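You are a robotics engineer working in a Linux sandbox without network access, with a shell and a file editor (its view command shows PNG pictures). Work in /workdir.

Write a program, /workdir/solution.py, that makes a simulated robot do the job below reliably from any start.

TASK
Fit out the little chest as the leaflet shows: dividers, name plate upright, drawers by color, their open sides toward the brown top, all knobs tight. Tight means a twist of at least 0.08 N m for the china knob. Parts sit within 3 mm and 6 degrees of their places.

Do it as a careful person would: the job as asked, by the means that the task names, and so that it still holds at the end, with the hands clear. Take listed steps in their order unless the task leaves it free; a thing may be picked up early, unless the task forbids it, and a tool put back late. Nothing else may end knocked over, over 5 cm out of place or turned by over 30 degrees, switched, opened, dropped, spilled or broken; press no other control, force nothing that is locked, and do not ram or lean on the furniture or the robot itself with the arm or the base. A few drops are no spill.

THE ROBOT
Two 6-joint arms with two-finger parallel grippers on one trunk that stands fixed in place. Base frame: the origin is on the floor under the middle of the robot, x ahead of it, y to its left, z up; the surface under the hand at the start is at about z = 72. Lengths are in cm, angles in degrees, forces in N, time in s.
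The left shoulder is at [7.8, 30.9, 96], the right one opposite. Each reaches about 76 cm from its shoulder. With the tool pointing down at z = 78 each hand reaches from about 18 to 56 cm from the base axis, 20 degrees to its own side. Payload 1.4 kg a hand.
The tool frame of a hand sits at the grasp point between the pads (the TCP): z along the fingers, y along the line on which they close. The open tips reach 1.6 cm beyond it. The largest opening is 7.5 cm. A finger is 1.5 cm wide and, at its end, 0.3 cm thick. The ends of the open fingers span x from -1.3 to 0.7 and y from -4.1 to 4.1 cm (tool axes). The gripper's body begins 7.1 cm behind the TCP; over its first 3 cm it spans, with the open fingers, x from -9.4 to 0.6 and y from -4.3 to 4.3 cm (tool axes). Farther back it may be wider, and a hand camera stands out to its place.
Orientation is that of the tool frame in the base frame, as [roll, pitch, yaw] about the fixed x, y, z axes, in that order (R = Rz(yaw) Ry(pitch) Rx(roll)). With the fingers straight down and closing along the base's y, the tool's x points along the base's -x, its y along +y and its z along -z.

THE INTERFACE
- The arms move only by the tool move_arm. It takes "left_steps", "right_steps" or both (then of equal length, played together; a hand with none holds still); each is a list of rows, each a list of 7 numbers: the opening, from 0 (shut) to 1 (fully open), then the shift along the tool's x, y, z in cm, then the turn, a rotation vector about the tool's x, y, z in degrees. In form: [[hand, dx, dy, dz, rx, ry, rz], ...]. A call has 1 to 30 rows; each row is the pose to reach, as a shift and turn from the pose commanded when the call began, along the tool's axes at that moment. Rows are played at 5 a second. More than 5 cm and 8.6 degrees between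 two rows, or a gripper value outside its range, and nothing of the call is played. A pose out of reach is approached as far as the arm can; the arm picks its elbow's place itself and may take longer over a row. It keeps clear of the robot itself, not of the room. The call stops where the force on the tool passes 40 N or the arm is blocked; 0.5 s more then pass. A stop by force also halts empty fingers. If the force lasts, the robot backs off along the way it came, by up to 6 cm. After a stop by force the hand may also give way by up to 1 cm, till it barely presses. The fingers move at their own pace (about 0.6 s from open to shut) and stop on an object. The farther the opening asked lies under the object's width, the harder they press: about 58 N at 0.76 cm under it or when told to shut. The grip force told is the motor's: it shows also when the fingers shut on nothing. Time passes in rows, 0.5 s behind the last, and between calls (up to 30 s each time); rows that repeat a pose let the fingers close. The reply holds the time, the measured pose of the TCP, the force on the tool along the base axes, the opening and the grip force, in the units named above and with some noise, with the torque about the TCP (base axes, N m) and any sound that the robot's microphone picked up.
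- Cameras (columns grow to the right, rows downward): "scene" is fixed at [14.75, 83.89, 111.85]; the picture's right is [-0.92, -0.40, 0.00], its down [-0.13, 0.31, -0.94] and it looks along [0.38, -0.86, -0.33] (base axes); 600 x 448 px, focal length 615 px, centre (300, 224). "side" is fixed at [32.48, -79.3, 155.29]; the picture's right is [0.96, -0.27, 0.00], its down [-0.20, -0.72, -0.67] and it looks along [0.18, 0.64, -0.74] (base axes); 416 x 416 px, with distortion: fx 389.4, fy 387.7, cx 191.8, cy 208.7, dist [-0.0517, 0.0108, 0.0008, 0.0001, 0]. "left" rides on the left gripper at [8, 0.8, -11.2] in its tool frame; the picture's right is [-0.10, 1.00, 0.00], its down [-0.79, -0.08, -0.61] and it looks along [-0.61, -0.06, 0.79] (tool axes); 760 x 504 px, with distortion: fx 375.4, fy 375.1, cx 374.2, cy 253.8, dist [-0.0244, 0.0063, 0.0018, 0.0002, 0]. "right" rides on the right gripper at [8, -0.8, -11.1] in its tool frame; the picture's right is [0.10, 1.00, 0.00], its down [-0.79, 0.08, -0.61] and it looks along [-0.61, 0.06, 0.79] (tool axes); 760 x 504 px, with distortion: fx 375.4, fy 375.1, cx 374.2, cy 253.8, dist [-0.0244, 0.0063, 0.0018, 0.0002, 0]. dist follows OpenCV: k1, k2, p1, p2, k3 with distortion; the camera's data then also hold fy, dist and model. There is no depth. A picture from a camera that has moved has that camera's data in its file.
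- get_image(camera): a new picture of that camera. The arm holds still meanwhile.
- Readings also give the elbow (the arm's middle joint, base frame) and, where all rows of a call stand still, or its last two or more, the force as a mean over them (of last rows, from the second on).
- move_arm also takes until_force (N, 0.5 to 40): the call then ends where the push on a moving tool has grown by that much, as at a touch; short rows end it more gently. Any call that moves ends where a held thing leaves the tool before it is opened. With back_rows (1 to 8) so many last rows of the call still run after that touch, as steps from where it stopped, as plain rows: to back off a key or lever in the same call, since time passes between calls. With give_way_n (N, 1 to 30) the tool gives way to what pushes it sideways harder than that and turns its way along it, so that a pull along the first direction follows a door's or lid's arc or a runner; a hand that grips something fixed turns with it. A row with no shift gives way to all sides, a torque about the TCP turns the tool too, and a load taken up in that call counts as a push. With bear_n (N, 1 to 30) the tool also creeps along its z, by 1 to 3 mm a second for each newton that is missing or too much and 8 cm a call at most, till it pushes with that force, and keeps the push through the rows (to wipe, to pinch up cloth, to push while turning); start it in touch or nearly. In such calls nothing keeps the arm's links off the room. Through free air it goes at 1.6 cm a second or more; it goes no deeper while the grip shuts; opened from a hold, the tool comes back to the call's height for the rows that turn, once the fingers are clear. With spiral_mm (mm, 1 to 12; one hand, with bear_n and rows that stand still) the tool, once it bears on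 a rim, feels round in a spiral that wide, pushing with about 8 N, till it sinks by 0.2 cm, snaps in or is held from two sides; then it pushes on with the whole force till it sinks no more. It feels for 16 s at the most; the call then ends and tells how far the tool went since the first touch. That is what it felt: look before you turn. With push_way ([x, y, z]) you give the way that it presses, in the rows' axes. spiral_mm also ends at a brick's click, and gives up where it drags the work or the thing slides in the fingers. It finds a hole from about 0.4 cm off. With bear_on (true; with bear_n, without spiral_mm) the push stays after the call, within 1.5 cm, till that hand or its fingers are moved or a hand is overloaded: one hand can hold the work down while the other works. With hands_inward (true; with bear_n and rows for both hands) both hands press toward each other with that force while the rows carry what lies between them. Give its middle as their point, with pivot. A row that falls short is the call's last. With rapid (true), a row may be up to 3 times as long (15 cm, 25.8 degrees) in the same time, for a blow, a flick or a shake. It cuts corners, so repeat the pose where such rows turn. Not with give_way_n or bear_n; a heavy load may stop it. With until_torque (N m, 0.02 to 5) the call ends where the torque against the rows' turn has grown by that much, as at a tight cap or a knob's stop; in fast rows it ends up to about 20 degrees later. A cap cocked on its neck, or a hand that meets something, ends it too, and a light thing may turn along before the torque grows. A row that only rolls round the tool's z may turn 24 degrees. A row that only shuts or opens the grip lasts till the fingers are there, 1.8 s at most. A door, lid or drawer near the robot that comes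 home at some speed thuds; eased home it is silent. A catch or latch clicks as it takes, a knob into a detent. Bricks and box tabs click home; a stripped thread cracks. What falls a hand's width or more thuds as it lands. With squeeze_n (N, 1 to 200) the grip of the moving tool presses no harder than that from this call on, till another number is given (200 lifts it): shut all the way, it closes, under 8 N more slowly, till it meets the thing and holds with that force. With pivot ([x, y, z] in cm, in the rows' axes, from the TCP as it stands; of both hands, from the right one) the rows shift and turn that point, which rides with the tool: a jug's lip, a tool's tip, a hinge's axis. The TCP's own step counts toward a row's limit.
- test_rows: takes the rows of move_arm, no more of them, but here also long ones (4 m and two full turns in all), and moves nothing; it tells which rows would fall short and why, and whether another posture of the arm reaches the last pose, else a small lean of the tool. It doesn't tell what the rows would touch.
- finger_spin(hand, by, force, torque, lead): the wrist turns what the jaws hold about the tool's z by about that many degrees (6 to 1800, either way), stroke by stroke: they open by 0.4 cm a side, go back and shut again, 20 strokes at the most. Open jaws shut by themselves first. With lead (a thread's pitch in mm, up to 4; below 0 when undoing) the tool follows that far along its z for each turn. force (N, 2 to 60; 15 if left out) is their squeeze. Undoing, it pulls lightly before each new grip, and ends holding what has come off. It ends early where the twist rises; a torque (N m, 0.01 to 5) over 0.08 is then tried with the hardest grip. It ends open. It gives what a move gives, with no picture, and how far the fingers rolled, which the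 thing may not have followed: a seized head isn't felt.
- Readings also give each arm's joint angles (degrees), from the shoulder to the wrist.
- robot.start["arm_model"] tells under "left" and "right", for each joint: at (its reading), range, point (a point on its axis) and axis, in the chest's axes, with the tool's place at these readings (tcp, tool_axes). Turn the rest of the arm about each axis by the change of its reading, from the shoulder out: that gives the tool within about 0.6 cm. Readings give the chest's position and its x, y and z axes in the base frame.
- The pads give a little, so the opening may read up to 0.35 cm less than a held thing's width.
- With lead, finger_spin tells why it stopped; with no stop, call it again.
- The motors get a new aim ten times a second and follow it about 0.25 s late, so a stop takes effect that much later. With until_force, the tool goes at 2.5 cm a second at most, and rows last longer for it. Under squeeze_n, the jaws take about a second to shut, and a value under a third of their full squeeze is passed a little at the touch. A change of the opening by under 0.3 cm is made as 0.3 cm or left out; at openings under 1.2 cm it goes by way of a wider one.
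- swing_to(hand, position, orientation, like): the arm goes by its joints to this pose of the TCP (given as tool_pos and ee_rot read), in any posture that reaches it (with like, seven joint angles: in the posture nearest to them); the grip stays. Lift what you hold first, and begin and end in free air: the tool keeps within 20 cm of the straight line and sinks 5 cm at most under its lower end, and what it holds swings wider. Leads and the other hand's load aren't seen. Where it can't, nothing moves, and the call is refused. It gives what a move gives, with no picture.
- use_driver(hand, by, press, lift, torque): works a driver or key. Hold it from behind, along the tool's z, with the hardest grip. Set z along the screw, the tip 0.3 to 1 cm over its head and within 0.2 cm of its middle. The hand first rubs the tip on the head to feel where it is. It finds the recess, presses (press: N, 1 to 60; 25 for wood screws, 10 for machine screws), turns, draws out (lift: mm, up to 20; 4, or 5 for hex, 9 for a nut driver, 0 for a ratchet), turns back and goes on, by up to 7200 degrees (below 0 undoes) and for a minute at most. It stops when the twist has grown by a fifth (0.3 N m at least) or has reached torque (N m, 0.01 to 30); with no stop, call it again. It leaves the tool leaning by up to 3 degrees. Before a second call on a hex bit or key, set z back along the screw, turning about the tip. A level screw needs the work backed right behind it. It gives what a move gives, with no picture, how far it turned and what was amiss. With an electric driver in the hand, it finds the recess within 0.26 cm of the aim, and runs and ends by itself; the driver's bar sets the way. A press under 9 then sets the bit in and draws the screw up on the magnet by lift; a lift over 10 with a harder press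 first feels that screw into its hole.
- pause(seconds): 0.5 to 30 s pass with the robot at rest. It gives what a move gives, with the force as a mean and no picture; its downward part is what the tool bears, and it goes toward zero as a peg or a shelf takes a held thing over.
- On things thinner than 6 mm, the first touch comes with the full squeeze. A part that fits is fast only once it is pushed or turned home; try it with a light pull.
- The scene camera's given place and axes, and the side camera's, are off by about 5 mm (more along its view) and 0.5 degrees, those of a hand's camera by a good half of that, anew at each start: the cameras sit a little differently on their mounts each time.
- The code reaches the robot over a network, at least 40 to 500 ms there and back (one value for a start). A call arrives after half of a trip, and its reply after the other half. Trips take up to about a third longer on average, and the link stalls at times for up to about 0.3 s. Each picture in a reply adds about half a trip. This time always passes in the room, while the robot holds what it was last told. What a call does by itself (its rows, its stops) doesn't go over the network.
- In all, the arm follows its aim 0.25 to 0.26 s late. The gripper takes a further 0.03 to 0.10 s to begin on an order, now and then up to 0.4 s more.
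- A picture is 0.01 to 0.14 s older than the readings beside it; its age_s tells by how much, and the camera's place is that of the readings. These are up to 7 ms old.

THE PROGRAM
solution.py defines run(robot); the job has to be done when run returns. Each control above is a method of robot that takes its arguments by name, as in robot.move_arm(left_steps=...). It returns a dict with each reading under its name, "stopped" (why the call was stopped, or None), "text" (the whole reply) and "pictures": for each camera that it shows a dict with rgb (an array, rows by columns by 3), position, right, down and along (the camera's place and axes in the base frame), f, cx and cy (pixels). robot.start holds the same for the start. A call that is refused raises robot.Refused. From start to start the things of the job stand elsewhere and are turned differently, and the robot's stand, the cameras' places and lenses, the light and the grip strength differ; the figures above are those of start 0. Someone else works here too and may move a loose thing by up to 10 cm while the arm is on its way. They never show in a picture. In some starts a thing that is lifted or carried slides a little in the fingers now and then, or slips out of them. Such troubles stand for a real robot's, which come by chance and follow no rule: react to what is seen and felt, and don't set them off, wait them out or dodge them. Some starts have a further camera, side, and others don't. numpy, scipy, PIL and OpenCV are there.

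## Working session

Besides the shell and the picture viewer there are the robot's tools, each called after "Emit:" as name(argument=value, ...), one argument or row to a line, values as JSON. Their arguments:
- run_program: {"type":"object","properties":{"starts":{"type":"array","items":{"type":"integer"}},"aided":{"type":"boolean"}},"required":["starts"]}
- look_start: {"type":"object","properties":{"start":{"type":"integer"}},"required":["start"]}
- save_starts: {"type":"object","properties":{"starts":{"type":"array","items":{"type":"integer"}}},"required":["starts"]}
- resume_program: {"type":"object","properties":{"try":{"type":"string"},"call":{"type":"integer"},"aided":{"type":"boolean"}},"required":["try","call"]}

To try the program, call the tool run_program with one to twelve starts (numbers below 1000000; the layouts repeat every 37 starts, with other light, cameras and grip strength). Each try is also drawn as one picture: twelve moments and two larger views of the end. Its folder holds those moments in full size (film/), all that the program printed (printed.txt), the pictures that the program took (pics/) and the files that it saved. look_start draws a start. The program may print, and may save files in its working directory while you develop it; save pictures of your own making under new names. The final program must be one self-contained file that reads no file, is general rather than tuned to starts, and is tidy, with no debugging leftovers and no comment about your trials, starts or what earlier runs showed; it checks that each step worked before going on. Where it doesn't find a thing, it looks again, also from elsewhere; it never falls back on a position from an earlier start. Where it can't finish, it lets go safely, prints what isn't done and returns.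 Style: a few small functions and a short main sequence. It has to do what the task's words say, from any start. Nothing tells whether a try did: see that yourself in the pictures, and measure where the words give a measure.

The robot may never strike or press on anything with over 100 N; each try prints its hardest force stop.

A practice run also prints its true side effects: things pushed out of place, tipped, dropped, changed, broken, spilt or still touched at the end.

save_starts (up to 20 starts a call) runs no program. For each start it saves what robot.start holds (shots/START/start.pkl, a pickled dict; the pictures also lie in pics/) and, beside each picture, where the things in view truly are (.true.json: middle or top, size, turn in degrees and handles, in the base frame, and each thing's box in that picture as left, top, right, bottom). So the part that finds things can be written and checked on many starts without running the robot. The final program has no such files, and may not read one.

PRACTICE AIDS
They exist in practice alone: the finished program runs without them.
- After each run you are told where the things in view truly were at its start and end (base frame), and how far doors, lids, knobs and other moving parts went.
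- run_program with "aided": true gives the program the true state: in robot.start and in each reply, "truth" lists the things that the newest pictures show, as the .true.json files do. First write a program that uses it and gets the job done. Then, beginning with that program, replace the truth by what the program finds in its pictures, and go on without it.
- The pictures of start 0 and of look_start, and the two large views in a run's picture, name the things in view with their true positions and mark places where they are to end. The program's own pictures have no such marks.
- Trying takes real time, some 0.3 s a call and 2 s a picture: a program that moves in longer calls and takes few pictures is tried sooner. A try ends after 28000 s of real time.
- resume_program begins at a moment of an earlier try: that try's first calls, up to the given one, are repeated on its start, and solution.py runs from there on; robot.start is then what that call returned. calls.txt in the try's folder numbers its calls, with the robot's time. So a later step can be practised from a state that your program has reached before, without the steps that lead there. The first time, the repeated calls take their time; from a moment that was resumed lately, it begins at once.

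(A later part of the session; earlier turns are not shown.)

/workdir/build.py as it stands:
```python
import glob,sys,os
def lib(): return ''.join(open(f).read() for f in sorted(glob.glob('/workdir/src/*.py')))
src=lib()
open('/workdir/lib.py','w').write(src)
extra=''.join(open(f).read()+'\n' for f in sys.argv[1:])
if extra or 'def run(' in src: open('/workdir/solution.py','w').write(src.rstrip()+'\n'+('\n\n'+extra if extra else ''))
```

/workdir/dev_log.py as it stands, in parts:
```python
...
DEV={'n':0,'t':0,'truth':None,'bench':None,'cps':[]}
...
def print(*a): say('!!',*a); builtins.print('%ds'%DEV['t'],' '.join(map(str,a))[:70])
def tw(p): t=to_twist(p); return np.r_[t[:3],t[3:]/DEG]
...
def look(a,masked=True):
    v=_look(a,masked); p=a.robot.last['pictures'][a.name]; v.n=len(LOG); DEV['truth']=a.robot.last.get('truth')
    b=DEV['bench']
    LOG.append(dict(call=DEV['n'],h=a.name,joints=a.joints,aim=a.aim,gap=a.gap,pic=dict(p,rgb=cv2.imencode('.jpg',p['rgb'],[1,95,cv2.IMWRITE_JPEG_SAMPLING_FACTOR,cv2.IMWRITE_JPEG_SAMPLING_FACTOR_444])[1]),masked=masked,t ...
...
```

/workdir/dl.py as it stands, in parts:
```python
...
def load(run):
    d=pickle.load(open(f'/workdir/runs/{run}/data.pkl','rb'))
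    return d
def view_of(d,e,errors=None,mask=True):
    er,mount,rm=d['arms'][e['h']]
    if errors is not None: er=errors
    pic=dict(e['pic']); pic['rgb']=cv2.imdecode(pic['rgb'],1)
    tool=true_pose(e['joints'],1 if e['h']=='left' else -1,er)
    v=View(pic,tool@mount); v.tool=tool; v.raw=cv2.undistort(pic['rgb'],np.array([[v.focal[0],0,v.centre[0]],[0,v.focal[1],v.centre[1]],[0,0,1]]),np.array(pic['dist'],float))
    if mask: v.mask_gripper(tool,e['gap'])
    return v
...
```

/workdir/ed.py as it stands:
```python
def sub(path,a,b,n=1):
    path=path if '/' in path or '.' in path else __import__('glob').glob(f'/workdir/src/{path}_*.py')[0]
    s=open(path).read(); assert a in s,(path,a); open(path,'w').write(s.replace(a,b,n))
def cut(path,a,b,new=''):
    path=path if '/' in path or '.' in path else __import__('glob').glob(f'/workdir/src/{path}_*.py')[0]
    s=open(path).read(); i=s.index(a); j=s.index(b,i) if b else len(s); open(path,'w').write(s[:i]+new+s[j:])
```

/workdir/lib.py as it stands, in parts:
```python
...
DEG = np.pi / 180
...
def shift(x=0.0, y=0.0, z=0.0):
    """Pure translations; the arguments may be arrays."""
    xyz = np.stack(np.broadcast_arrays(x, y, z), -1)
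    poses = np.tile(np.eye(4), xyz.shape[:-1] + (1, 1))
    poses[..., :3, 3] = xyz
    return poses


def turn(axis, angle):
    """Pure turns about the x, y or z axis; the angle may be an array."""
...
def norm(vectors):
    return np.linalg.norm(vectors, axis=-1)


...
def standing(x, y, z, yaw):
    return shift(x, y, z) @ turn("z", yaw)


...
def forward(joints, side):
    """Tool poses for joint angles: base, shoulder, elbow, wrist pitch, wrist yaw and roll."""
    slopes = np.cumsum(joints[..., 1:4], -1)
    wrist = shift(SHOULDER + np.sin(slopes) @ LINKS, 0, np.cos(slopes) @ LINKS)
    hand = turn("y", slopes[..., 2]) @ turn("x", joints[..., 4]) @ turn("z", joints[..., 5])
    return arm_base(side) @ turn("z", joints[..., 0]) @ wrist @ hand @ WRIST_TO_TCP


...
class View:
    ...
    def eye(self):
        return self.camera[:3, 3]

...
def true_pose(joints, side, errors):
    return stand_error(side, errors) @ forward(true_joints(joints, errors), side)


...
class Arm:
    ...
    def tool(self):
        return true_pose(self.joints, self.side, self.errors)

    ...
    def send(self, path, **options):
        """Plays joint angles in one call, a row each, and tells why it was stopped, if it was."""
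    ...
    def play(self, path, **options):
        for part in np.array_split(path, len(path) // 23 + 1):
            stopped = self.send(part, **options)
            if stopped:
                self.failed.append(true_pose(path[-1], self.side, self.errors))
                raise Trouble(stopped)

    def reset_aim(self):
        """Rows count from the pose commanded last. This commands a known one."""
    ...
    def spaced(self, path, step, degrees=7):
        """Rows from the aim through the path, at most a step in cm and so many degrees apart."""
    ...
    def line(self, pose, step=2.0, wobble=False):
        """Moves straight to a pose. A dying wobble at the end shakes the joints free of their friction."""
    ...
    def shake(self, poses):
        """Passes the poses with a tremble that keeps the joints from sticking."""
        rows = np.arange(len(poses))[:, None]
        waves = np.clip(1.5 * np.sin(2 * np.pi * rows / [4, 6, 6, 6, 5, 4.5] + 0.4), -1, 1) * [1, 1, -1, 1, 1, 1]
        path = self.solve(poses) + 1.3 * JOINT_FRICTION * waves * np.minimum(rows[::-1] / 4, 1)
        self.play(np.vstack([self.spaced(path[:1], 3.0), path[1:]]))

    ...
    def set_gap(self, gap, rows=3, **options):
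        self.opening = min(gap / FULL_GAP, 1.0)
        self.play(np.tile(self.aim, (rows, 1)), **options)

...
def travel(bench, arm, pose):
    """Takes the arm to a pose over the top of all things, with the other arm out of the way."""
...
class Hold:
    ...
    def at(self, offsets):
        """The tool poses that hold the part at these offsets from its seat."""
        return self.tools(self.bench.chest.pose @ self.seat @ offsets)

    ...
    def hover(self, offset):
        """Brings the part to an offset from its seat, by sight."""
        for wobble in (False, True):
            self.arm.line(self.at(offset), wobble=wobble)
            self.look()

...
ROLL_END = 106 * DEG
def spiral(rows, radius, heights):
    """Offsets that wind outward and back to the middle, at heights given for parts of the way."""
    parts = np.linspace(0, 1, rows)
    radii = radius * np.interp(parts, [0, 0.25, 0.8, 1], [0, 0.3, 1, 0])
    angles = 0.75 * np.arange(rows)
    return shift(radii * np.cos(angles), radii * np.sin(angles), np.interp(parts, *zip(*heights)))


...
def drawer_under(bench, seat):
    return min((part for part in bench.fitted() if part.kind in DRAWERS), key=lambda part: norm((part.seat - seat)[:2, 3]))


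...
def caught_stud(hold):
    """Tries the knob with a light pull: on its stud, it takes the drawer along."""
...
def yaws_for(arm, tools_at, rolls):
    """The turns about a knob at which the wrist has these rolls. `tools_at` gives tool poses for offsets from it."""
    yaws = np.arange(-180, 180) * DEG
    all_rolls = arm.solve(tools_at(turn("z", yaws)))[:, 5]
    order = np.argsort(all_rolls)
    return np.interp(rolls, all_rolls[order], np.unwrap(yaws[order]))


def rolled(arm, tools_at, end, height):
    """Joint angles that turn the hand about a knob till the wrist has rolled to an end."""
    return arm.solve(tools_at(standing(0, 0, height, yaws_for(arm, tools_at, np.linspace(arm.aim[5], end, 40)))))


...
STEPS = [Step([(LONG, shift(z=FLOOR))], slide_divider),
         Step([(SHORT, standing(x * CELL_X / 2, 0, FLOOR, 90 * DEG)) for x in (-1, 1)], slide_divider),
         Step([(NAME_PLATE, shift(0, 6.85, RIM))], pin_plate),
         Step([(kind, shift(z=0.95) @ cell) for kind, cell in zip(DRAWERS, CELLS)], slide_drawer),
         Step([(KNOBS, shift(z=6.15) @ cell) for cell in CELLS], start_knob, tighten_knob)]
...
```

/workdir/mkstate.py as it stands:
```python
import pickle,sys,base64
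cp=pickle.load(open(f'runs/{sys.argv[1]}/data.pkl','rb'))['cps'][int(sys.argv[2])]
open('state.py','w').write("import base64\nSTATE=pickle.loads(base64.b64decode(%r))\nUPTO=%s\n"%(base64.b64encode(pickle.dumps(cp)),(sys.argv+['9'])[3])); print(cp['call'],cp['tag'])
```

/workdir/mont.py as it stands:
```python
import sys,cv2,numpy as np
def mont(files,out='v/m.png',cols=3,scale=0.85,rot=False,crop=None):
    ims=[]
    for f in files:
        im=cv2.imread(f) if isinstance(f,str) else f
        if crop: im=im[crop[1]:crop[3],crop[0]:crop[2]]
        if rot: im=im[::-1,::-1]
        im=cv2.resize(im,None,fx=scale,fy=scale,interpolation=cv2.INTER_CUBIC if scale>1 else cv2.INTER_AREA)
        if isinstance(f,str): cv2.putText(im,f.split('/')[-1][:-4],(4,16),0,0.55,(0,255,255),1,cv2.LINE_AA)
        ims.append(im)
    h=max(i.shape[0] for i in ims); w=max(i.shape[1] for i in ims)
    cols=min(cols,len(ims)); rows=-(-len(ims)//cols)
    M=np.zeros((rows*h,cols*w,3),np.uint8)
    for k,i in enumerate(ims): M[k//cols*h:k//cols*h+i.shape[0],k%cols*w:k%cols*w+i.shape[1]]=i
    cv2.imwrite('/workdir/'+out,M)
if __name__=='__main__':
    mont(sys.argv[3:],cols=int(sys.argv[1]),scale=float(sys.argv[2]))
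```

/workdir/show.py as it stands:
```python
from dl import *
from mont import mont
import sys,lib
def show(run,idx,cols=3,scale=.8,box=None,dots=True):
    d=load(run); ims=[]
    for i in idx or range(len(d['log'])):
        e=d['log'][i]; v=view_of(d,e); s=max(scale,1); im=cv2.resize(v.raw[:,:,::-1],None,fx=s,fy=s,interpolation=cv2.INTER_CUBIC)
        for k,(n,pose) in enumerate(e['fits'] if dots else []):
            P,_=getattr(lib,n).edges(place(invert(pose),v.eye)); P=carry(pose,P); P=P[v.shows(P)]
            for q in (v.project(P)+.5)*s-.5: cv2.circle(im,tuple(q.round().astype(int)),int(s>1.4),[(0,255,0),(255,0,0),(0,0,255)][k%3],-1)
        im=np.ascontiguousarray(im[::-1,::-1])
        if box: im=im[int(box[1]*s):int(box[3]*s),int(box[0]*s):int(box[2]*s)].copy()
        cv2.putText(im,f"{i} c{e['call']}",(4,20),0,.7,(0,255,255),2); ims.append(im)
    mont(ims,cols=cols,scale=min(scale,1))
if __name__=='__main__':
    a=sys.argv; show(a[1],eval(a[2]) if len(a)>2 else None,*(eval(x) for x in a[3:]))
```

```bash
cd /workdir && cp -r src src_bak3 && cat > dev_knob.py <<'E'
def ktruth(hold):
    d=drawer_under(hold.bench,hold.seat); T=DEV['truth']
    D=[t for t in T if d.kind.name.split()[0] in t['name']][0]
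    k=min([t for t in T if 'knob' in t['name']],key=lambda t:norm(np.array(t['centre'][:2])-D['centre'][:2]))
    return (np.array(k['centre'])-D['centre']-[0,0,3.35]).round(2)
def pecks(n,period,radius,top,low):
    k=np.arange(n*period); j=k//period
    r=radius*np.sqrt(j/(n-1)); a=2.4*j
    z=np.where(k%period<period//2,top,low)
    return shift(r*np.cos(a),r*np.sin(a),z)
MODES={
 'light':lambda: shift(.1)@spiral(44,.35,[(0,2),(.07,1.3),(.25,.5),(1,.35)]),
 'big':lambda: shift(.15)@spiral(44,.6,[(0,2),(.07,1.3),(.33,0),(1,-.1)]),
 'peck':lambda: shift(.1)@pecks(11,4,.25,1.7,-.1),
 'own':None}
def experiment(hold):
    arm=hold.arm
    hold.seat = hold.seat @ turn("z", yaws_for(hold.arm, hold.at, -60*DEG))
    travel(hold.bench, hold.arm, hold.at(shift(z=4.5)))
    for trial in range(NTR):
      for mode,f in MODES.items():
        arm.line(hold.at(shift(z=2.6)),wobble=True); hold.look(); h=tw(hold.offset)[:3]; ht=ktruth(hold); t0=DEV['t']; txt=''
        if f: arm.shake(hold.at(f()))
        else:
            arm.shake(hold.at(shift(.1,0,np.linspace(2,.7,9))))
            arm.send(np.tile(arm.aim,(3,1)),bear_n=5,spiral_mm=5); txt=[l for l in arm.reply['text'].split('\n') if not l.startswith(('left','right','chest','time'))]; arm.reset_aim()
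        dt=DEV['t']-t0
        hold.look(hovering=False); T=ktruth(hold); ok=T[2]<.85 and norm(T[:2])<.3
        builtins.print('%-6s'%mode,'OK' if ok else '--','%ds'%dt,'hover',h,ht,'end',tw(hold.offset)[:3],T,arm.reply[arm.name+'_force'],txt,flush=True)
        if ok:
            for k in range(3):
                arm.play(arm.spaced(rolled(arm,hold.at,-112*DEG,1.0),2.0,7.5)); arm.line(shift(z=2)@arm.tool); hold.look(hovering=False); T=ktruth(hold)
                if T[2]>1.2: break
                builtins.print('  still on',T)
                arm.line(shift(z=-2)@arm.tool); arm.set_gap(4.6); arm.play(arm.spaced(rolled(arm,hold.at,0,.9),2.0,7.5)); arm.shake(hold.at(standing(0,0,np.full(8,.7),yaws_for(arm,hold.at,0)))); arm.set_gap(0)
            else: raise SystemError('stuck')
        else: arm.line(shift(z=1.6)@arm.tool,step=1)
    raise SystemError('done')
NTR=5
STEPS[4].insert=experiment
E
python mkstate.py 032_start14 13 && python build.py dev_log.py state.py dev_knob.py
```

```text
684 knob
```

Emit:
resume_program(
  try="032_start14",
  call=684,
  aided=true,
)

```text
start 14: the program ran to its end; ended at 1793 s after 314 calls; force stops 3, the hardest at 55 N; side effects: cc red on the floor; cc knob3 is still touched; picture: runs/033_start14/film.png
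truly, at the start (base frame, cm): little chest frame middle [47.9, 15.0, 74.9], turned -18.0 degrees; long divider middle [58.2, -17.8, 75.1], turned -91.0 degrees; short divider middle [48.5, -21.2, 75.1], turned -1.0 degrees; short divider middle [48.4, -26.5, 75.1], turned -1.0 degrees; name plate middle [41.9, -35.6, 72.5], turned -104.0 degrees; red mini drawer middle [46.5, 38.5, 76.0], turned -90.0 degrees; yellow mini drawer middle [53.3, 51.5, 76.0], turned -85.0 degrees; green mini drawer middle [39.8, 58.1, 75.1], turned 159.0 degrees; pink mini drawer middle [57.6, 27.3, 74.4], turned 17.0 degrees; teal mini drawer middle [46.5, 48.5, 76.0], turned 90.0 degrees; grey mini drawer middle [36.4, 42.1, 76.0], turned 9.0 degrees; china knob middle [50.5, -3.0, 73.2], turned -2.0 degrees; china knob middle [51.2, -12.3, 74.1], turned -140.0 degrees; china knob middle [42.6, -2.6, 73.2], turned -144.0 degrees; china knob middle [45.6, -13.4, 74.1], turned -154.0 degrees; china knob middle [37.6, -2.7, 73.2], turned 104.0 degrees
truly, at the end (base frame, cm): little chest frame middle [37.3, 12.9, 74.9], turned 44.0 degrees; long divider middle [37.8, 12.4, 74.8], turned -136.0 degrees; short divider middle [35.7, 10.4, 74.8], turned 134.0 degrees; short divider middle [39.9, 14.5, 74.8], turned 134.0 degrees; name plate middle [33.0, 17.3, 77.6], turned 44.0 degrees; red mini drawer middle [-88.7, 0.5, 2.8], turned 121.0 degrees; yellow mini drawer middle [36.1, 14.3, 76.0], turned 44.0 degrees; green mini drawer middle [40.2, 18.3, 76.0], turned 44.0 degrees; pink mini drawer middle [35.3, 6.5, 76.0], turned 44.0 degrees; teal mini drawer middle [39.5, 10.6, 76.0], turned 44.0 degrees; grey mini drawer middle [43.8, 14.7, 76.0], turned 44.0 degrees; china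 knob middle [36.5, 37.6, 74.1], turned 99.0 degrees; china knob middle [50.7, -12.4, 74.1], turned -141.0 degrees; china knob middle [-90.7, 4.0, 2.9], turned 30.0 degrees; china knob middle [37.5, 10.1, 81.7], turned -129.0 degrees; china knob middle [39.1, -24.9, 74.1], turned -24.0 degrees
light  OK 11s hover [-0.37  0.09  2.41] [-0.4   0.    2.35] end [ 0.13 -0.05  0.7 ] [0.   0.   0.65] [0.6, -2.1, 1.2] 
1296s knob: the chest isn't where it was
1369s knob: the chest isn't where it was
1482s knob: the chest isn't where it was
1545s knob: the chest isn't where it was
1606s knob: the chest isn't where it was
1673s knob: the chest isn't where it was
1733s knob: the chest isn't where it was
1792s knob: the chest isn't where it was
1792s SystemError('too many troubles')
1792s END real 570s pics 64 open 6
```

```bash
cd /workdir; head -50 runs/033_start14/log.txt | cut -c1-200
```

```text
4/1241s CP 0 knob
11/1250s  close q0.65 vote inf pics [0, 1]
11/1250s LOCATE knob [42.7 -2.6 73.4] l0 y0 T[42.6, -2.6, 73.2] y-144 t0
11/1250s  plan left w2.3 slant11 lean0 roll32 room20 -> SEAT [31.9  9.9] l0
16/1261s   sight #2 [-0.27 -0.24  0.01] paint 0.97
18/1263s   sight #3 [-0.13 -0.07  0.05] paint 0.94
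20/1269s   grasped [ 0.03  0.02 -0.04 -0.1  -0.03 -0.05] gap 2.2
23/1272s   held #4 q[0.68] [-0.   0.   0.   0.1 -0.5  0. ] gap 2.2
27/1281s     front q0.93 [0.04 0.04 0.04]
27/1281s    #5 off [-0.37  0.09  2.41  0.34  0.65 -0.08] cq0.81 [ 0.1  0.  -0. ] q[0.86] [ 0.  -0.  -0.   0.  -0.2  0. ] T[31.5, 10.1, 81.7] y-46 t0
30/1292s    #6 off [ 0.13 -0.05  0.7  -0.01 -0.09 -0.1 ] cq0.80 [0.  0.1 0.1]  T[32.0, 10.1, 80.0] y-46 t0
33/1296s !! knob: the chest isn't where it was
38/1309s   stop: stopped in row 5 (left hand): the force on the tool passed its limit at 55 N (the readings are from after the 
39/1311s    heard: thud
40/1312s    heard: thud, thud
41/1313s CP 1 knob
45/1317s  close q0.00 vote inf pics [8, 9]
53/1336s  close q0.74 vote inf pics [10, 11]
53/1336s LOCATE knob [ 40.3 -11.   74.3] l0 y0 T[45.1, -13.3, 74.1] y-155 t0
53/1336s  plan left w2.3 slant11 lean0 roll3 room4 -> SEAT [37.9 10. ] l0
59/1349s   sight #12 [-0.16 -0.26  0.05] paint 0.99
61/1350s   sight #13 [-0.14 -0.13  0.05] paint 0.97
63/1357s   grasped [-0.03  0.08 -0.14  0.02  0.01 -0.15] gap 2.15
66/1360s   held #14 q[0.74] [-0.1  0.   0.1  0.2 -0.3 -0. ] gap 2.15
70/1369s !! knob: the chest isn't where it was
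77/1385s   let go tz 0.03 [-1.0, 0.8, -1.3]
83/1393s CP 2 knob
90/1402s  close q0.83 vote inf pics [17, 18]
90/1402s LOCATE knob [50.5 -3.2 73.4] l0 y0 T[50.5, -3.0, 73.2] y-2 t0
90/1402s  plan right w2.3 slant15 lean0 roll99 room18 -> stand [40. -4.] l0
96/1418s   sight #19 [-0.07  0.38  0.03] paint 1.00
98/1419s   sight #20 [-0.01  0.01  0.06] paint 1.00
100/1426s   grasped [-0.09  0.1  -0.09 -0.32  0.14  0.15] gap 2.15
103/1429s   held #21 q[0.77] [-0.   0.  -0.   0.  -0.4  0. ] gap 2.15
107/1436s   let go tz 0.02 [-0.9, -0.2, 0.7]
117/1450s  close q0.74 vote inf pics [23, 24]
117/1450s LOCATE knob [40.  -4.  73.4] l0 y0 T[40.0, -4.0, 73.2] y-2 t0
117/1450s  plan left w2.3 slant11 lean0 roll48 room22 -> SEAT [43.8 10. ] l0
122/1461s   sight #25 [-0.16 -0.13  0.06] paint 0.99
124/1462s   sight #26 [-0.17 -0.13  0.06] paint 0.97
126/1468s   grasped [ 0.02  0.01 -0.11 -0.01  0.02  0.03] gap 2.17
129/1471s   held #27 q[0.75] [-0.  -0.   0.1 -0.  -0.1  0. ] gap 2.17
133/1482s !! knob: the chest isn't where it was
140/1498s   let go tz 0.00 [1.0, 0.0, 0.9]
146/1506s CP 3 knob
154/1517s  close q0.74 vote inf pics [30, 31]
154/1517s LOCATE knob [ 36.5 -10.7  74.3] l0 y0 T[45.1, -13.3, 74.1] y-155 t0
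154/1517s  plan right w2.3 slant11 lean0 roll27 room44 -> SEAT [32.   4.9] l0
159/1525s   sight #32 [ 0.13 -0.16  0.09] paint 0.99
161/1526s   sight #33 [0.02 0.02 0.05] paint 0.99
```

View /workdir/runs/033_start14/film.png

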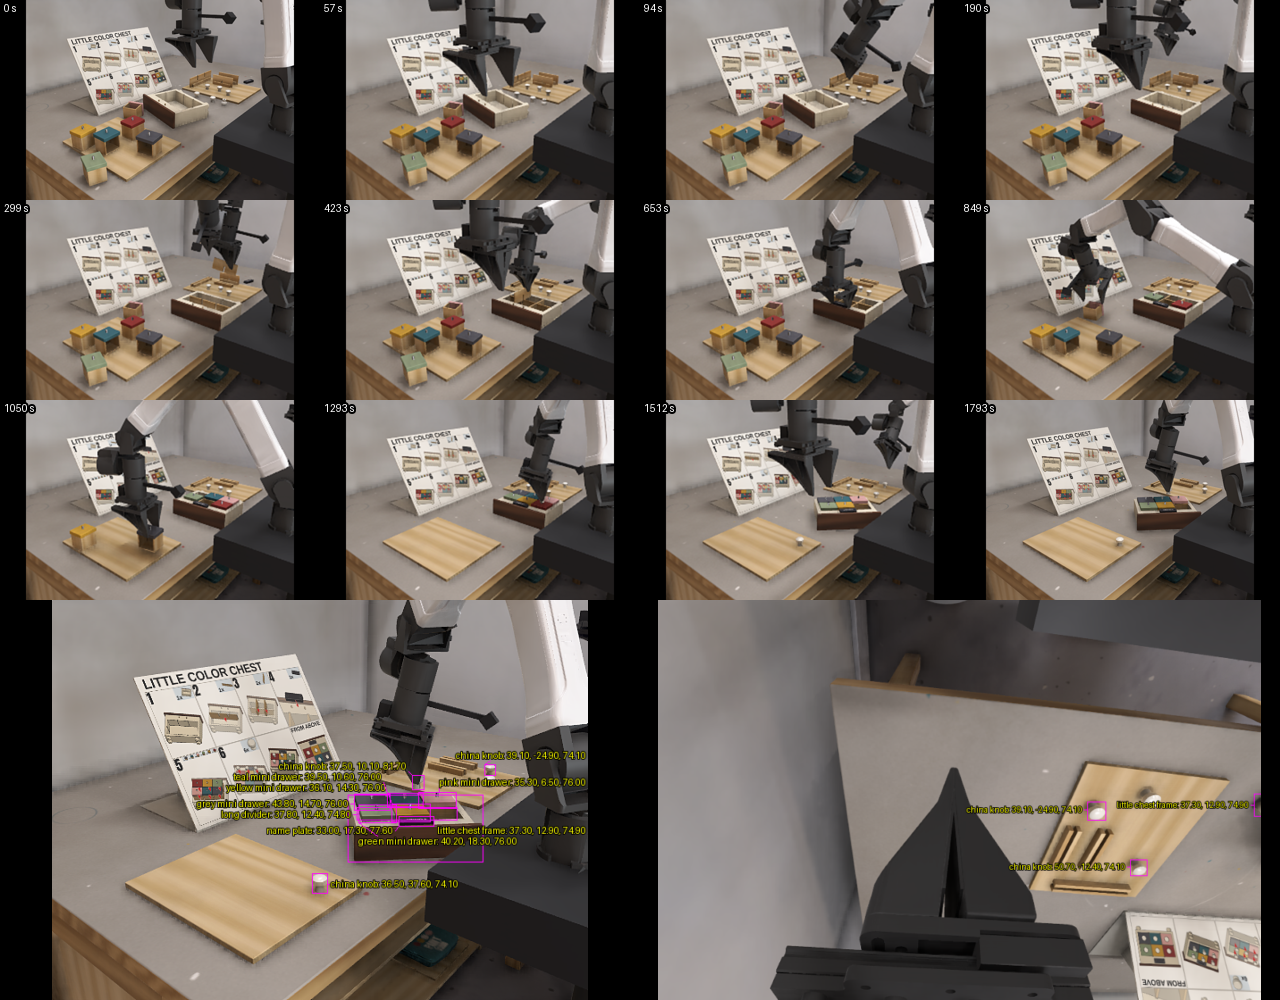

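```bash
cd /workdir && python - <<'E'
from ed import *
cut('dev_knob.py','def experiment',None,'''def experiment(hold):
    arm=hold.arm
    hold.seat = hold.seat @ turn("z", yaws_for(hold.arm, hold.at, -ROLL_END))
    travel(hold.bench, hold.arm, hold.at(shift(z=4.5)))
    for trial in range(6):
        mode=MODE[trial%len(MODE)]; f=MODES[mode]
        hold.hover(shift(z=2.6)); h=tw(hold.offset)[:3]; t0=DEV['t']; txt=''
        if f: arm.shake(hold.at(f()))
        else:
            arm.shake(hold.at(shift(.1,0,np.linspace(2,.7,9))))
            arm.send(np.tile(arm.aim,(3,1)),bear_n=5,spiral_mm=5); txt=[l for l in arm.reply['text'].split('\\n') if not l.startswith(('left','right','chest','time'))]; arm.reset_aim()
        dt=DEV['t']-t0
        hold.look(hovering=False); T=ktruth(hold); e=tw(hold.offset)[:3]; F=arm.reply[arm.name+'_force']; ok=caught_stud(hold)
        builtins.print('%-6s'%mode,arm.name[0],'OK' if ok else '--','%ds'%dt,'hover',h,'end',e,T,F,txt,flush=True)
        if ok:
            hold.bench.hold=None; arm.shake(hold.at(shift(z=np.linspace(2.2, 0.5, 9)))); return
    raise SystemError('done')
STEPS[4].insert=experiment
STEPS[4].finish=lambda *a: None
MODE=['light']
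''')
E
python build.py dev_log.py state.py dev_knob.py
```

```text
(no output)
```

Emit:
resume_program(
  try="032_start14",
  call=684,
  aided=true,
)

```text
start 14: the program ran to its end; ended at 1632 s after 209 calls; force stops 0; side effects: none; picture: runs/034_start14/film.png
truly, at the start (base frame, cm): little chest frame middle [47.9, 15.0, 74.9], turned -18.0 degrees; long divider middle [58.2, -17.8, 75.1], turned -91.0 degrees; short divider middle [48.5, -21.2, 75.1], turned -1.0 degrees; short divider middle [48.4, -26.5, 75.1], turned -1.0 degrees; name plate middle [41.9, -35.6, 72.5], turned -104.0 degrees; red mini drawer middle [46.5, 38.5, 76.0], turned -90.0 degrees; yellow mini drawer middle [53.3, 51.5, 76.0], turned -85.0 degrees; green mini drawer middle [39.8, 58.1, 75.1], turned 159.0 degrees; pink mini drawer middle [57.6, 27.3, 74.4], turned 17.0 degrees; teal mini drawer middle [46.5, 48.5, 76.0], turned 90.0 degrees; grey mini drawer middle [36.4, 42.1, 76.0], turned 9.0 degrees; china knob middle [50.5, -3.0, 73.2], turned -2.0 degrees; china knob middle [51.2, -12.3, 74.1], turned -140.0 degrees; china knob middle [42.6, -2.6, 73.2], turned -144.0 degrees; china knob middle [45.6, -13.4, 74.1], turned -154.0 degrees; china knob middle [37.6, -2.7, 73.2], turned 104.0 degrees
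truly, at the end (base frame, cm): little chest frame middle [37.8, 8.2, 74.9], turned 0.0 degrees; long divider middle [37.8, 7.5, 74.8], turned 180.0 degrees; short divider middle [40.7, 7.4, 74.8], turned 90.0 degrees; name plate middle [37.9, 14.3, 77.6], turned 0.0 degrees; red mini drawer middle [31.9, 10.0, 76.0], turned 0.0 degrees; yellow mini drawer middle [37.8, 10.0, 76.0], turned -1.0 degrees; green mini drawer middle [43.7, 10.0, 76.0], turned 0.0 degrees; pink mini drawer middle [31.9, 5.0, 76.0], turned 0.0 degrees; teal mini drawer middle [37.8, 4.9, 76.0], turned 0.0 degrees; grey mini drawer middle [43.6, 4.9, 76.0], turned 0.0 degrees; china knob middle [37.8, 9.9, 80.0], turned 94.0 degrees; china knob middle [37.8, 5.0, 80.0], turned 10.0 degrees; china knob middle [32.0, 10.0, 80.0], turned 19.0 degrees; china knob middle [32.0, 5.1, 80.0], turned 3.0 degrees; china knob middle [43.6, 5.0, 80.0], turned 124.0 degrees; china knob middle [43.7, 9.9, 80.0], turned -28.0 degrees
light  l OK 10s hover [0.13 0.07 2.3 ] end [ 0.12 -0.07  0.58] [0.   0.   0.65] [-0.4, 1.3, 1.3] 
light  r OK 10s hover [ 0.04 -0.31  3.05] end [0.01 0.01 0.67] [0.1  0.   0.65] [0.3, 1.3, 2.3] 
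light  l OK 10s hover [0.13 0.05 2.22] end [ 0.26 -0.1   0.5 ] [0.   0.   0.65] [2.8, -1.6, 1.3] 
light  r OK 10s hover [0.16 0.16 2.29] end [0.07 0.01 0.6 ] [0.   0.   0.65] [-2.2, -2.5, 1.3] 
light  r OK 10s hover [0.13 0.16 2.22] end [-0.   -0.1   0.71] [0.   0.   0.65] [-4.4, -4.4, 1.3] 
light  r OK 10s hover [ 0.18 -0.11  2.41] end [ 0.12 -0.07  0.64] [ 0.   -0.1   0.75] [6.4, 6.4, 2.1] 
1632s Trouble('the arm fell short')
1632s END real 495s pics 54 open 0
```

```bash
cd /workdir; sed -i "s/^MODE=.*/MODE=['peck']/" dev_knob.py; python build.py dev_log.py state.py dev_knob.py
```

```text
(no output)
```

Emit:
resume_program(
  try="032_start14",
  call=684,
  aided=true,
)

```text
start 14: the program ran to its end; ended at 1678 s after 228 calls; force stops 0; side effects: none; picture: runs/035_start14/film.png
truly, at the start (base frame, cm): little chest frame middle [47.9, 15.0, 74.9], turned -18.0 degrees; long divider middle [58.2, -17.8, 75.1], turned -91.0 degrees; short divider middle [48.5, -21.2, 75.1], turned -1.0 degrees; short divider middle [48.4, -26.5, 75.1], turned -1.0 degrees; name plate middle [41.9, -35.6, 72.5], turned -104.0 degrees; red mini drawer middle [46.5, 38.5, 76.0], turned -90.0 degrees; yellow mini drawer middle [53.3, 51.5, 76.0], turned -85.0 degrees; green mini drawer middle [39.8, 58.1, 75.1], turned 159.0 degrees; pink mini drawer middle [57.6, 27.3, 74.4], turned 17.0 degrees; teal mini drawer middle [46.5, 48.5, 76.0], turned 90.0 degrees; grey mini drawer middle [36.4, 42.1, 76.0], turned 9.0 degrees; china knob middle [50.5, -3.0, 73.2], turned -2.0 degrees; china knob middle [51.2, -12.3, 74.1], turned -140.0 degrees; china knob middle [42.6, -2.6, 73.2], turned -144.0 degrees; china knob middle [45.6, -13.4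, 74.1], turned -154.0 degrees; china knob middle [37.6, -2.7, 73.2], turned 104.0 degrees
truly, at the end (base frame, cm): little chest frame middle [37.8, 8.2, 74.9], turned 0.0 degrees; short divider middle [40.7, 7.4, 74.8], turned 90.0 degrees; name plate middle [37.9, 14.3, 77.6], turned 0.0 degrees; red mini drawer middle [31.9, 10.0, 76.0], turned 0.0 degrees; yellow mini drawer middle [37.8, 9.9, 76.0], turned -1.0 degrees; green mini drawer middle [43.7, 9.9, 76.0], turned 0.0 degrees; pink mini drawer middle [31.9, 4.9, 76.0], turned 0.0 degrees; teal mini drawer middle [37.8, 4.9, 76.0], turned 0.0 degrees; grey mini drawer middle [43.8, 4.9, 76.0], turned 0.0 degrees; china knob middle [37.8, 9.9, 80.0], turned 94.0 degrees; china knob middle [37.8, 5.0, 80.0], turned 11.0 degrees; china knob middle [32.0, 10.0, 80.0], turned 18.0 degrees; china knob middle [31.9, 4.9, 80.0], turned 3.0 degrees; china knob middle [43.8, 4.9, 80.0], turned 123.0 degrees; china knob middle [43.6, 9.8, 80.0], turned -29.0 degrees; divider stand middle [46.5, -17.7, 73.1], turned -91.0 degrees
peck   l OK 11s hover [0.18 0.06 2.41] end [ 0.17 -0.19  0.38] [0.1  0.   0.65] [-3.4, 2.3, 2.2] 
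peck   r OK 10s hover [-0.02 -0.1   2.61] end [ 0.01 -0.01  0.69] [0.   0.   0.65] [-5.3, -8.1, 2.0] 
peck   l -- 10s hover [0.09 0.04 2.38] end [ 0.11 -0.45  0.81] [ 0.3  -0.2   0.95] [-5.4, 3.9, 2.9] 
peck   l OK 10s hover [0.02 0.09 2.54] end [ 0.16 -0.04  0.82] [ 0.   -0.1   0.65] [-1.7, -0.7, 1.4] 
peck   r OK 10s hover [0.22 0.08 2.24] end [0.07 0.06 0.65] [0.   0.   0.65] [-3.9, -5.0, 4.2] 
peck   r OK 10s hover [0.18 0.09 2.12] end [-0.   -0.02  0.78] [0.   0.   0.65] [-2.0, -2.9, 0.8] 
peck   r -- 10s hover [0.05 0.1  2.41] end [ 0.01 -0.44  0.93] [0.3  0.2  0.95] [1.3, 0.6, 3.4] 
peck   r OK 10s hover [ 0.01 -0.11  2.75] end [ 0.1  -0.07  0.69] [0.   0.   0.65] [-6.6, -5.5, 0.5] 
1678s Trouble('the arm fell short')
1678s END real 594s pics 62 open 0
```

```bash
cd /workdir && tail -32 runs/034_start14/log.txt | cut -c1-200; tail -4 runs/034_start14/calls.txt | cut -c1-300; sed -n 670,684p runs/032_start14/calls.txt | cut -c1-250; python show.py 032_start14 "[190,191,192,193,194,195]" 3 .8
```

```text
173/1561s   let go tz 0.04 [2.4, 2.2, 0.2]
175/1564s CP 5 knob
183/1576s  close q0.70 vote inf pics [45, 46]
183/1576s LOCATE knob [ 39.2 -25.3  74.3] l0 y-1 T[39.1, -24.9, 74.1] y-24 t0
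183/1576s  plan right w2.3 slant11 lean0 roll6 room48 -> SEAT [43.6  4.9] l0
187/1586s   sight #47 [0.27 0.05 0.07] paint 1.00
189/1588s   sight #48 [0.   0.02 0.1 ] paint 0.98
191/1594s   grasped [ 0.13  0.02  0.04  0.15  0.18 -0.22] gap 2.17
194/1597s   held #49 q[0.71] [-0.2  0.  -0.1  0.  -0.   0. ] gap 2.17
198/1604s     front q0.74 [ 0.06 -0.02  0.07]
198/1604s    #50 off [-0.36  0.17  2.29  0.68  0.71 -0.8 ] cq0.85 [-0.1  0.1  0.2] q[0.75] [-0.2  0.  -0.1 -0.   0.5  0. ] T[44.1, 4.5, 81.7] y124 t1
200/1609s     front q0.79 [ 0.06 -0.02  0.08]
200/1609s    #51 off [ 0.18 -0.11  2.41 -0.05  0.04  0.21] cq0.87 [ 0.1 -0.2 -0.3] q[0.75] [-0.2 -0.  -0.1 -0.1  0.5  0. ] T[43.8, 5.0, 81.8] y124 t1
203/1620s    #52 off [ 0.12 -0.07  0.64 -0.51 -0.15 -0.11] cq0.85 [0.1 0.1 0. ]  T[43.8, 4.9, 80.1] y124 t1
205/1624s    #53 off [ 0.11  0.05  2.6  -0.2  -0.15  0.32] cq0.86 [ 0.  -0.1 -0.1]  T[43.8, 4.8, 82.0] y124 t1
205/1624s   HEIGHT #53 grey drawer 2.07 T[43.7, 4.8, 78.0] y0 t1
206/1627s   let go tz 0.04 [-2.9, -2.7, -0.8]
Traceback (most recent call last):
  File "solution.py", line 2146, in run
    [do_step(b,s) for s in STEPS[:globals().get('UPTO',9)] if open_jobs(b,[s])]; [park(a) for a in b.arms]
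                                                                                  ~~~~^^^
  File "solution.py", line 1415, in park
    arm.swing(rest_pose(arm))
    ~~~~~~~~~^^^^^^^^^^^^^^^^
  File "solution.py", line 577, in swing
    self.play(self.spaced(np.where((joint_room(moved) > 0)[:, None], moved, path)[1:], 4.0))
    ~~~~~~~~~^^^^^^^^^^^^^^^^^^^^^^^^^^^^^^^^^^^^^^^^^^^^^^^^^^^^^^^^^^^^^^^^^^^^^^^^^^^^^^^
  File "solution.py", line 532, in play
    raise Trouble(stopped)
<run_path>.Trouble: the arm fell short
209/1632s !! Trouble('the arm fell short')
209/1632s !! END real 495s pics 54 open 0
890 1627.7 s move_arm
891 1629.4 s move_arm
892 1630.9 s move_arm
893 1632.0 s move_arm
670 1214.1 s move_arm
671 1215.8 s move_arm
672 1216.0 s get_image
673 1218.7 s move_arm
674 1219.8 s move_arm
675 1225.5 s move_arm
676 1227.4 s move_arm
677 1228.9 s move_arm
678 1229.0 s get_image
679 1231.6 s move_arm
680 1233.1 s move_arm
681 1234.2 s move_arm
682 1235.9 s move_arm
683 1236.7 s swing_to
684 1237.6 s swing_to
```

View /workdir/v/m.png

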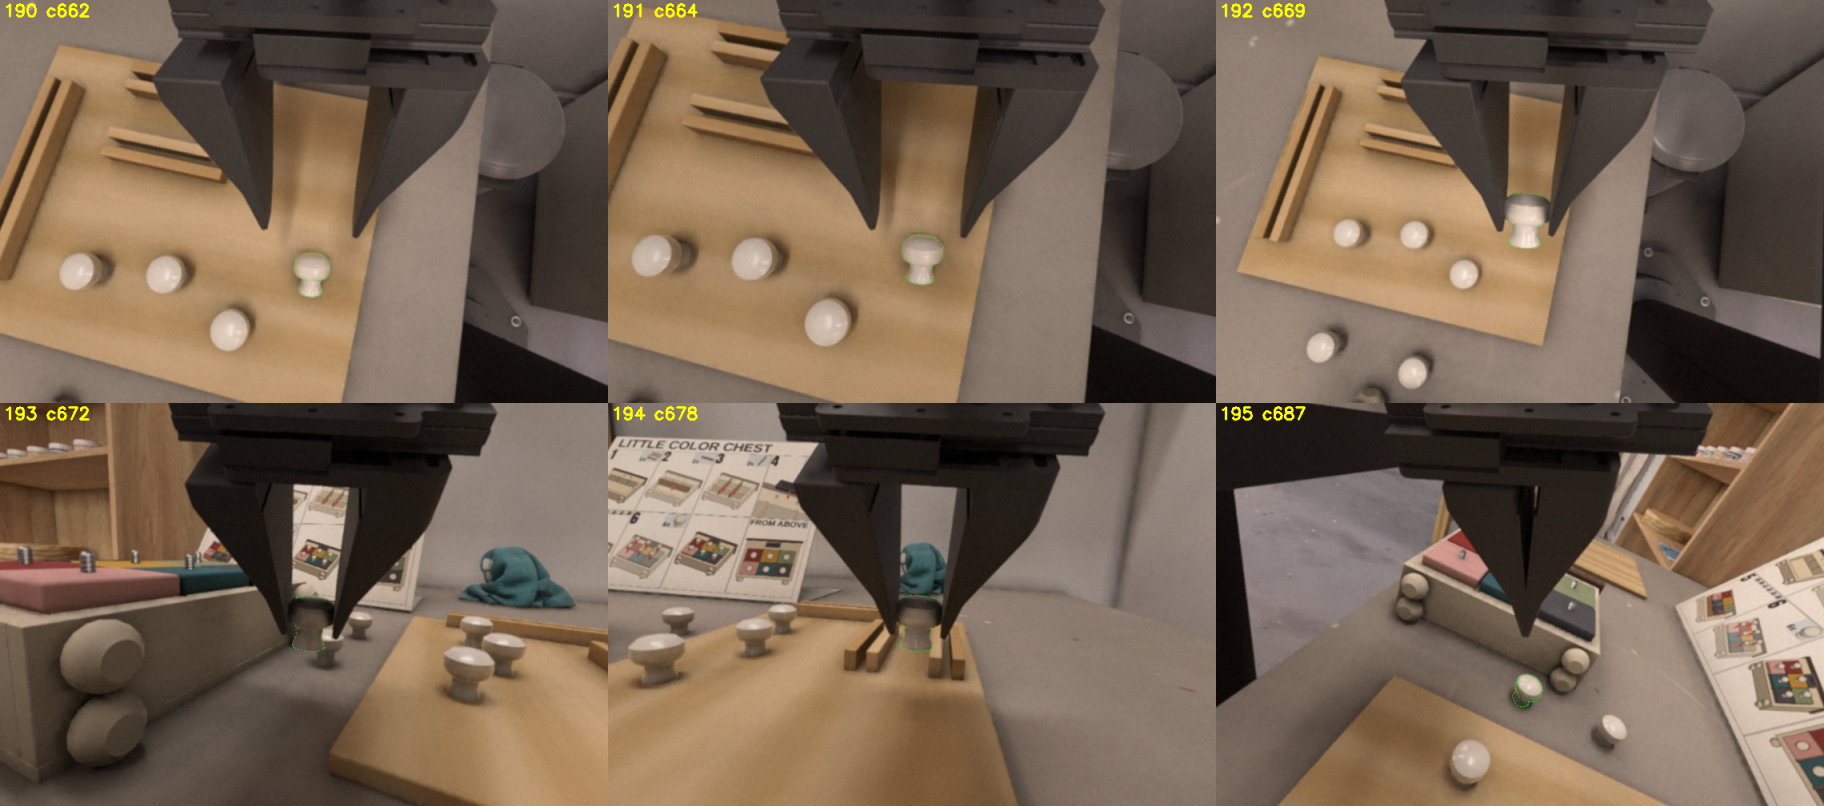

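```bash
cd /workdir && cat > k7.py <<'E'
from dl import *
d=load('032_start14')
for i in (193,194):
    e=d['log'][i]; v=view_of(d,e); print(i,e['joints']/DEG,'tool',v.tool[:3,3],'z',v.tool[:3,2],'x',v.tool[:3,0],'eye',v.eye,'read eye',e['pic']['position'],'read tcp',forward(e['joints'],-1)[:3,3],[(n,p[:3,3],p[:3,2]) for n,p in e['fits']],[t['centre'] for t in e['truth'] if 'knob' in t['name']])
# lowest camera positions over all runs
import glob
for r in sorted(glob.glob('runs/03[12]_*')):
    d=load(r[5:])
    for i,e in enumerate(d['log']):
        er,mount,rm=d['arms'][e['h']]; tool=true_pose(e['joints'],1 if e['h']=='left' else -1,er); eye=(tool@mount)[:3,3]
        if eye[2]<84: print(r,i,e['h'],eye,tool[:3,3],tool[:3,2])
d=load('034_start14'); e=d['log'][-1]; print(e['joints']/DEG)
E
python k7.py; ls runs/032_start14/film | head -20
```

```text
193 [ 46.14  26.93 120.63  -7.83  15.68  17.74] tool [35.94 -4.06 77.42] z [ 0.63  0.23 -0.74] x [-0.7  -0.24 -0.68] eye [23.75 -9.17 79.86] read eye [23.64 -9.55 80.22] read tcp [35.78 -3.64 77.38] [('KNOB', array([36.77, -3.73, 75.3 ]), array([ 0.  , -0.01,  1.  ]))] [[50.5, -3.0, 73.2], [50.7, -12.4, 74.1], [42.6, -2.6, 73.2], [45.1, -13.3, 74.1], [36.5, -3.8, 76.4]]
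194 [ 11.67  16.61 137.69 -17.11   6.81   6.1 ] tool [ 39.31 -24.97  78.29] z [ 0.68 -0.   -0.73] x [-0.73  0.01 -0.68] eye [ 26.09 -25.57  80.6 ] read eye [ 25.71 -26.04  80.72] read tcp [ 39.17 -24.69  78.  ] [('KNOB', array([ 40.06, -24.96,  76.26]), array([-0.02, -0.  ,  1.  ]))] [[50.5, -3.0, 73.2], [50.7, -12.4, 74.1], [42.6, -2.6, 73.2], [45.1, -13.3, 74.1], [39.8, -24.7, 77.2]]
runs/031_start10 178 right [ 38.06 -25.43  81.89] [ 47.7  -16.51  79.1 ] [ 0.52  0.43 -0.74]
runs/031_start10 179 right [ 39.32 -24.32  79.29] [ 48.88 -15.35  76.35] [ 0.5   0.43 -0.75]
runs/031_start10 181 right [26.03 16.75 81.1 ] [39.14 17.45 78.27] [ 0.67  0.01 -0.74]
00_0s.png
01_57s.png
02_107s.png
03_270s.png
04_423s.png
05_653s.png
06_896s.png
07_1106s.png
08_1363s.png
09_1863s.png
10_2303s.png
11_2729s.pngTraceback (most recent call last):
  File "/workdir/k7.py", line 8, in <module>
    d=load(r[5:])
  File "/workdir/dl.py", line 5, in load
    d=pickle.load(open(f'/workdir/runs/{run}/data.pkl','rb'))
                  ~~~~^^^^^^^^^^^^^^^^^^^^^^^^^^^^^^^^^^^^^^
FileNotFoundError: [Errno 2] No such file or directory: '/workdir/runs/031_start11/data.pkl'
```

```bash
cd /workdir && grep -B3 -A8 "sight #178" runs/031_start10/*.txt | cut -c1-220; grep -h "slant4[0-9]\|slant5[0-9]\|slant3[0-9]" runs/03[12]*/log.txt runs/031*/printed.txt | cut -c1-120
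```

```text
runs/031_start10/printed.txt-633/1044s  close q0.80 vote inf pics [176, 177]
runs/031_start10/printed.txt-633/1044s LOCATE knob [ 51.1 -13.5  73.4] l0 y0 T[51.1, -13.5, 73.2] y-142 t0
runs/031_start10/printed.txt-633/1044s  plan right w2.3 slant42 lean0 roll-15 room44 -> stand [40. 17.] l0
runs/031_start10/printed.txt:637/1059s   sight #178 [ 0.3   0.09 -0.13] paint 1.00
runs/031_start10/printed.txt-639/1060s   sight #179 [-0.09  0.25  0.04] paint 1.00
runs/031_start10/printed.txt-641/1066s   grasped [-0.09 -0.05 -0.17  0.06 -0.09 -0.13] gap 2.13
runs/031_start10/printed.txt-644/1069s   held #180 q[0.82] [ 0.1  0.   0.2 -0.1  0.   0. ] gap 2.13
runs/031_start10/printed.txt-648/1078s   let go tz 0.02 [0.5, 0.3, 0.1]
runs/031_start10/printed.txt-659/1093s  close q0.77 vote inf pics [182, 183]
runs/031_start10/printed.txt-659/1093s LOCATE knob [39.6 17.2 73.4] l0 y0 T[39.8, 17.1, 73.2] y179 t0
runs/031_start10/printed.txt-659/1093s  plan left w2.3 slant11 lean0 roll-19 room44 -> SEAT [43.3  6.6] l0
runs/031_start10/printed.txt-665/1104s   sight #184 [0.16 0.13 0.  ] paint 1.00
404/744s  plan left w5.7 slant45 lean0 roll-13 room29 -> stand [40.  3.] l0
465/845s  plan left w5.7 slant43 lean0 roll52 room31 -> stand [40.  3.] l0
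533/961s  plan left w4.9 slant43 lean-8 roll99 room11 -> stand [40.  3.] l0
750/1310s  plan left w2.3 slant42 lean0 roll-106 room11 -> stand [43.5  3. ] l0
738/1476s  plan left w2.3 slant58 lean0 roll18 room24 -> stand [50.5 20.5] l74
764/1526s  plan left w2.3 slant33 lean0 roll94 room23 -> stand [40. -4.] l0
345/661s  plan left w5.7 slant45 lean-8 roll-44 room47 -> stand [29.5 24. ] l0
505/926s  plan left w5.7 slant43 lean0 roll19 room24 -> stand [47.  20.5] l0
563/1023s  plan left w5.7 slant45 lean0 roll-46 room45 -> stand [29.5 24. ] l0
794/1529s  plan right w2.3 slant33 lean8 roll78 room39 -> stand [43.5 -0.5] l0
890/1700s  plan left w2.3 slant42 lean0 roll-61 room28 -> stand [43.5 20.5] l0
474/884s  plan left w5.7 slant45 lean0 roll-70 room26 -> stand [36.5 24. ] l0
657/1188s  plan right w2.3 slant42 lean0 roll85 room32 -> stand [36.5 -4. ] l0
354/686s  plan left w5.7 slant45 lean0 roll-2 room22 -> stand [50.5 31. ] l0
445/841s  plan left w5.7 slant45 lean0 roll18 room15 -> stand [50.5 31. ] l0
570/1053s  plan left w2.3 slant30 lean0 roll1 room21 -> stand [54. 17.] l0
708/1398s  plan left w2.3 slant42 lean-8 roll-13 room11 -> stand [54. 17.] l0
940/1942s  plan right w2.3 slant42 lean0 roll11 room32 -> stand [57.5  3. ] l0
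966/1989s  plan left w2.3 slant42 lean0 roll49 room15 -> stand [54.  13.5] l0
1423/3136s  plan right w2.3 slant30 lean0 roll-21 room42 -> stand [57.5 -0.5] l0
1448/3180s  plan left w2.3 slant42 lean0 roll43 room13 -> stand [54.  13.5] l0
328/646s  plan left w4.9 slant45 lean0 roll-27 room8 -> stand [54. 31.] l0
419/800s  plan left w5.7 slant45 lean0 roll14 room25 -> stand [50.5 31. ] l0
850/1774s  plan right w2.3 slant30 lean0 roll2 room16 -> stand [ 50.5 -11. ] l0
876/1815s  plan left w2.3 slant42 lean0 roll-39 room13 -> stand [47.  20.5] l0
1119/2443s  plan right w2.3 slant30 lean0 roll7 room23 -> stand [ 50.5 -11. ] l0
1144/2485s  plan left w2.3 slant42 lean0 roll-39 room13 -> stand [47.  20.5] l0
1321/2913s  plan left w2.3 slant42 lean8 roll-55 room11 -> stand [47.  20.5] l0
633/1044s  plan right w2.3 slant42 lean0 roll-15 room44 -> stand [40. 17.] l0
529/981s  plan left w5.7 slant43 lean0 roll-24 room31 -> stand [43.5 20.5] l0
1071/2318s  plan right w2.3 slant33 lean0 roll49 room40 -> stand [33. -4.] l0
1082/2345s  plan right w2.3 slant33 lean0 roll50 room39 -> stand [33. -4.] l0
893/1893s  plan left w2.3 slant58 lean0 roll-37 room16 -> stand [33.  13.5] l74
920/1954s  plan left w2.3 slant30 lean0 roll-77 room40 -> stand [33.  13.5] l0
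541/892s  plan right w2.3 slant42 lean0 roll-79 room38 -> stand [ 40.  -14.5] l0
1073/2340s  plan right w2.3 slant33 lean0 roll32 room38 -> stand [40. -4.] l0
```

```bash
cd /workdir && python - <<'E'
import cv2,glob
from mont import mont
ims=[cv2.imread(f) for f in sorted(glob.glob('runs/033_start14/film/*.png'))]
print(ims[0].shape)
mont([cv2.resize(ims[i][0:260,300:600],None,fx=2,fy=2,interpolation=cv2.INTER_CUBIC) for i in (2,3,8,9,10,11)],cols=3,scale=1)
E
```

```text
(400, 640, 3)
```

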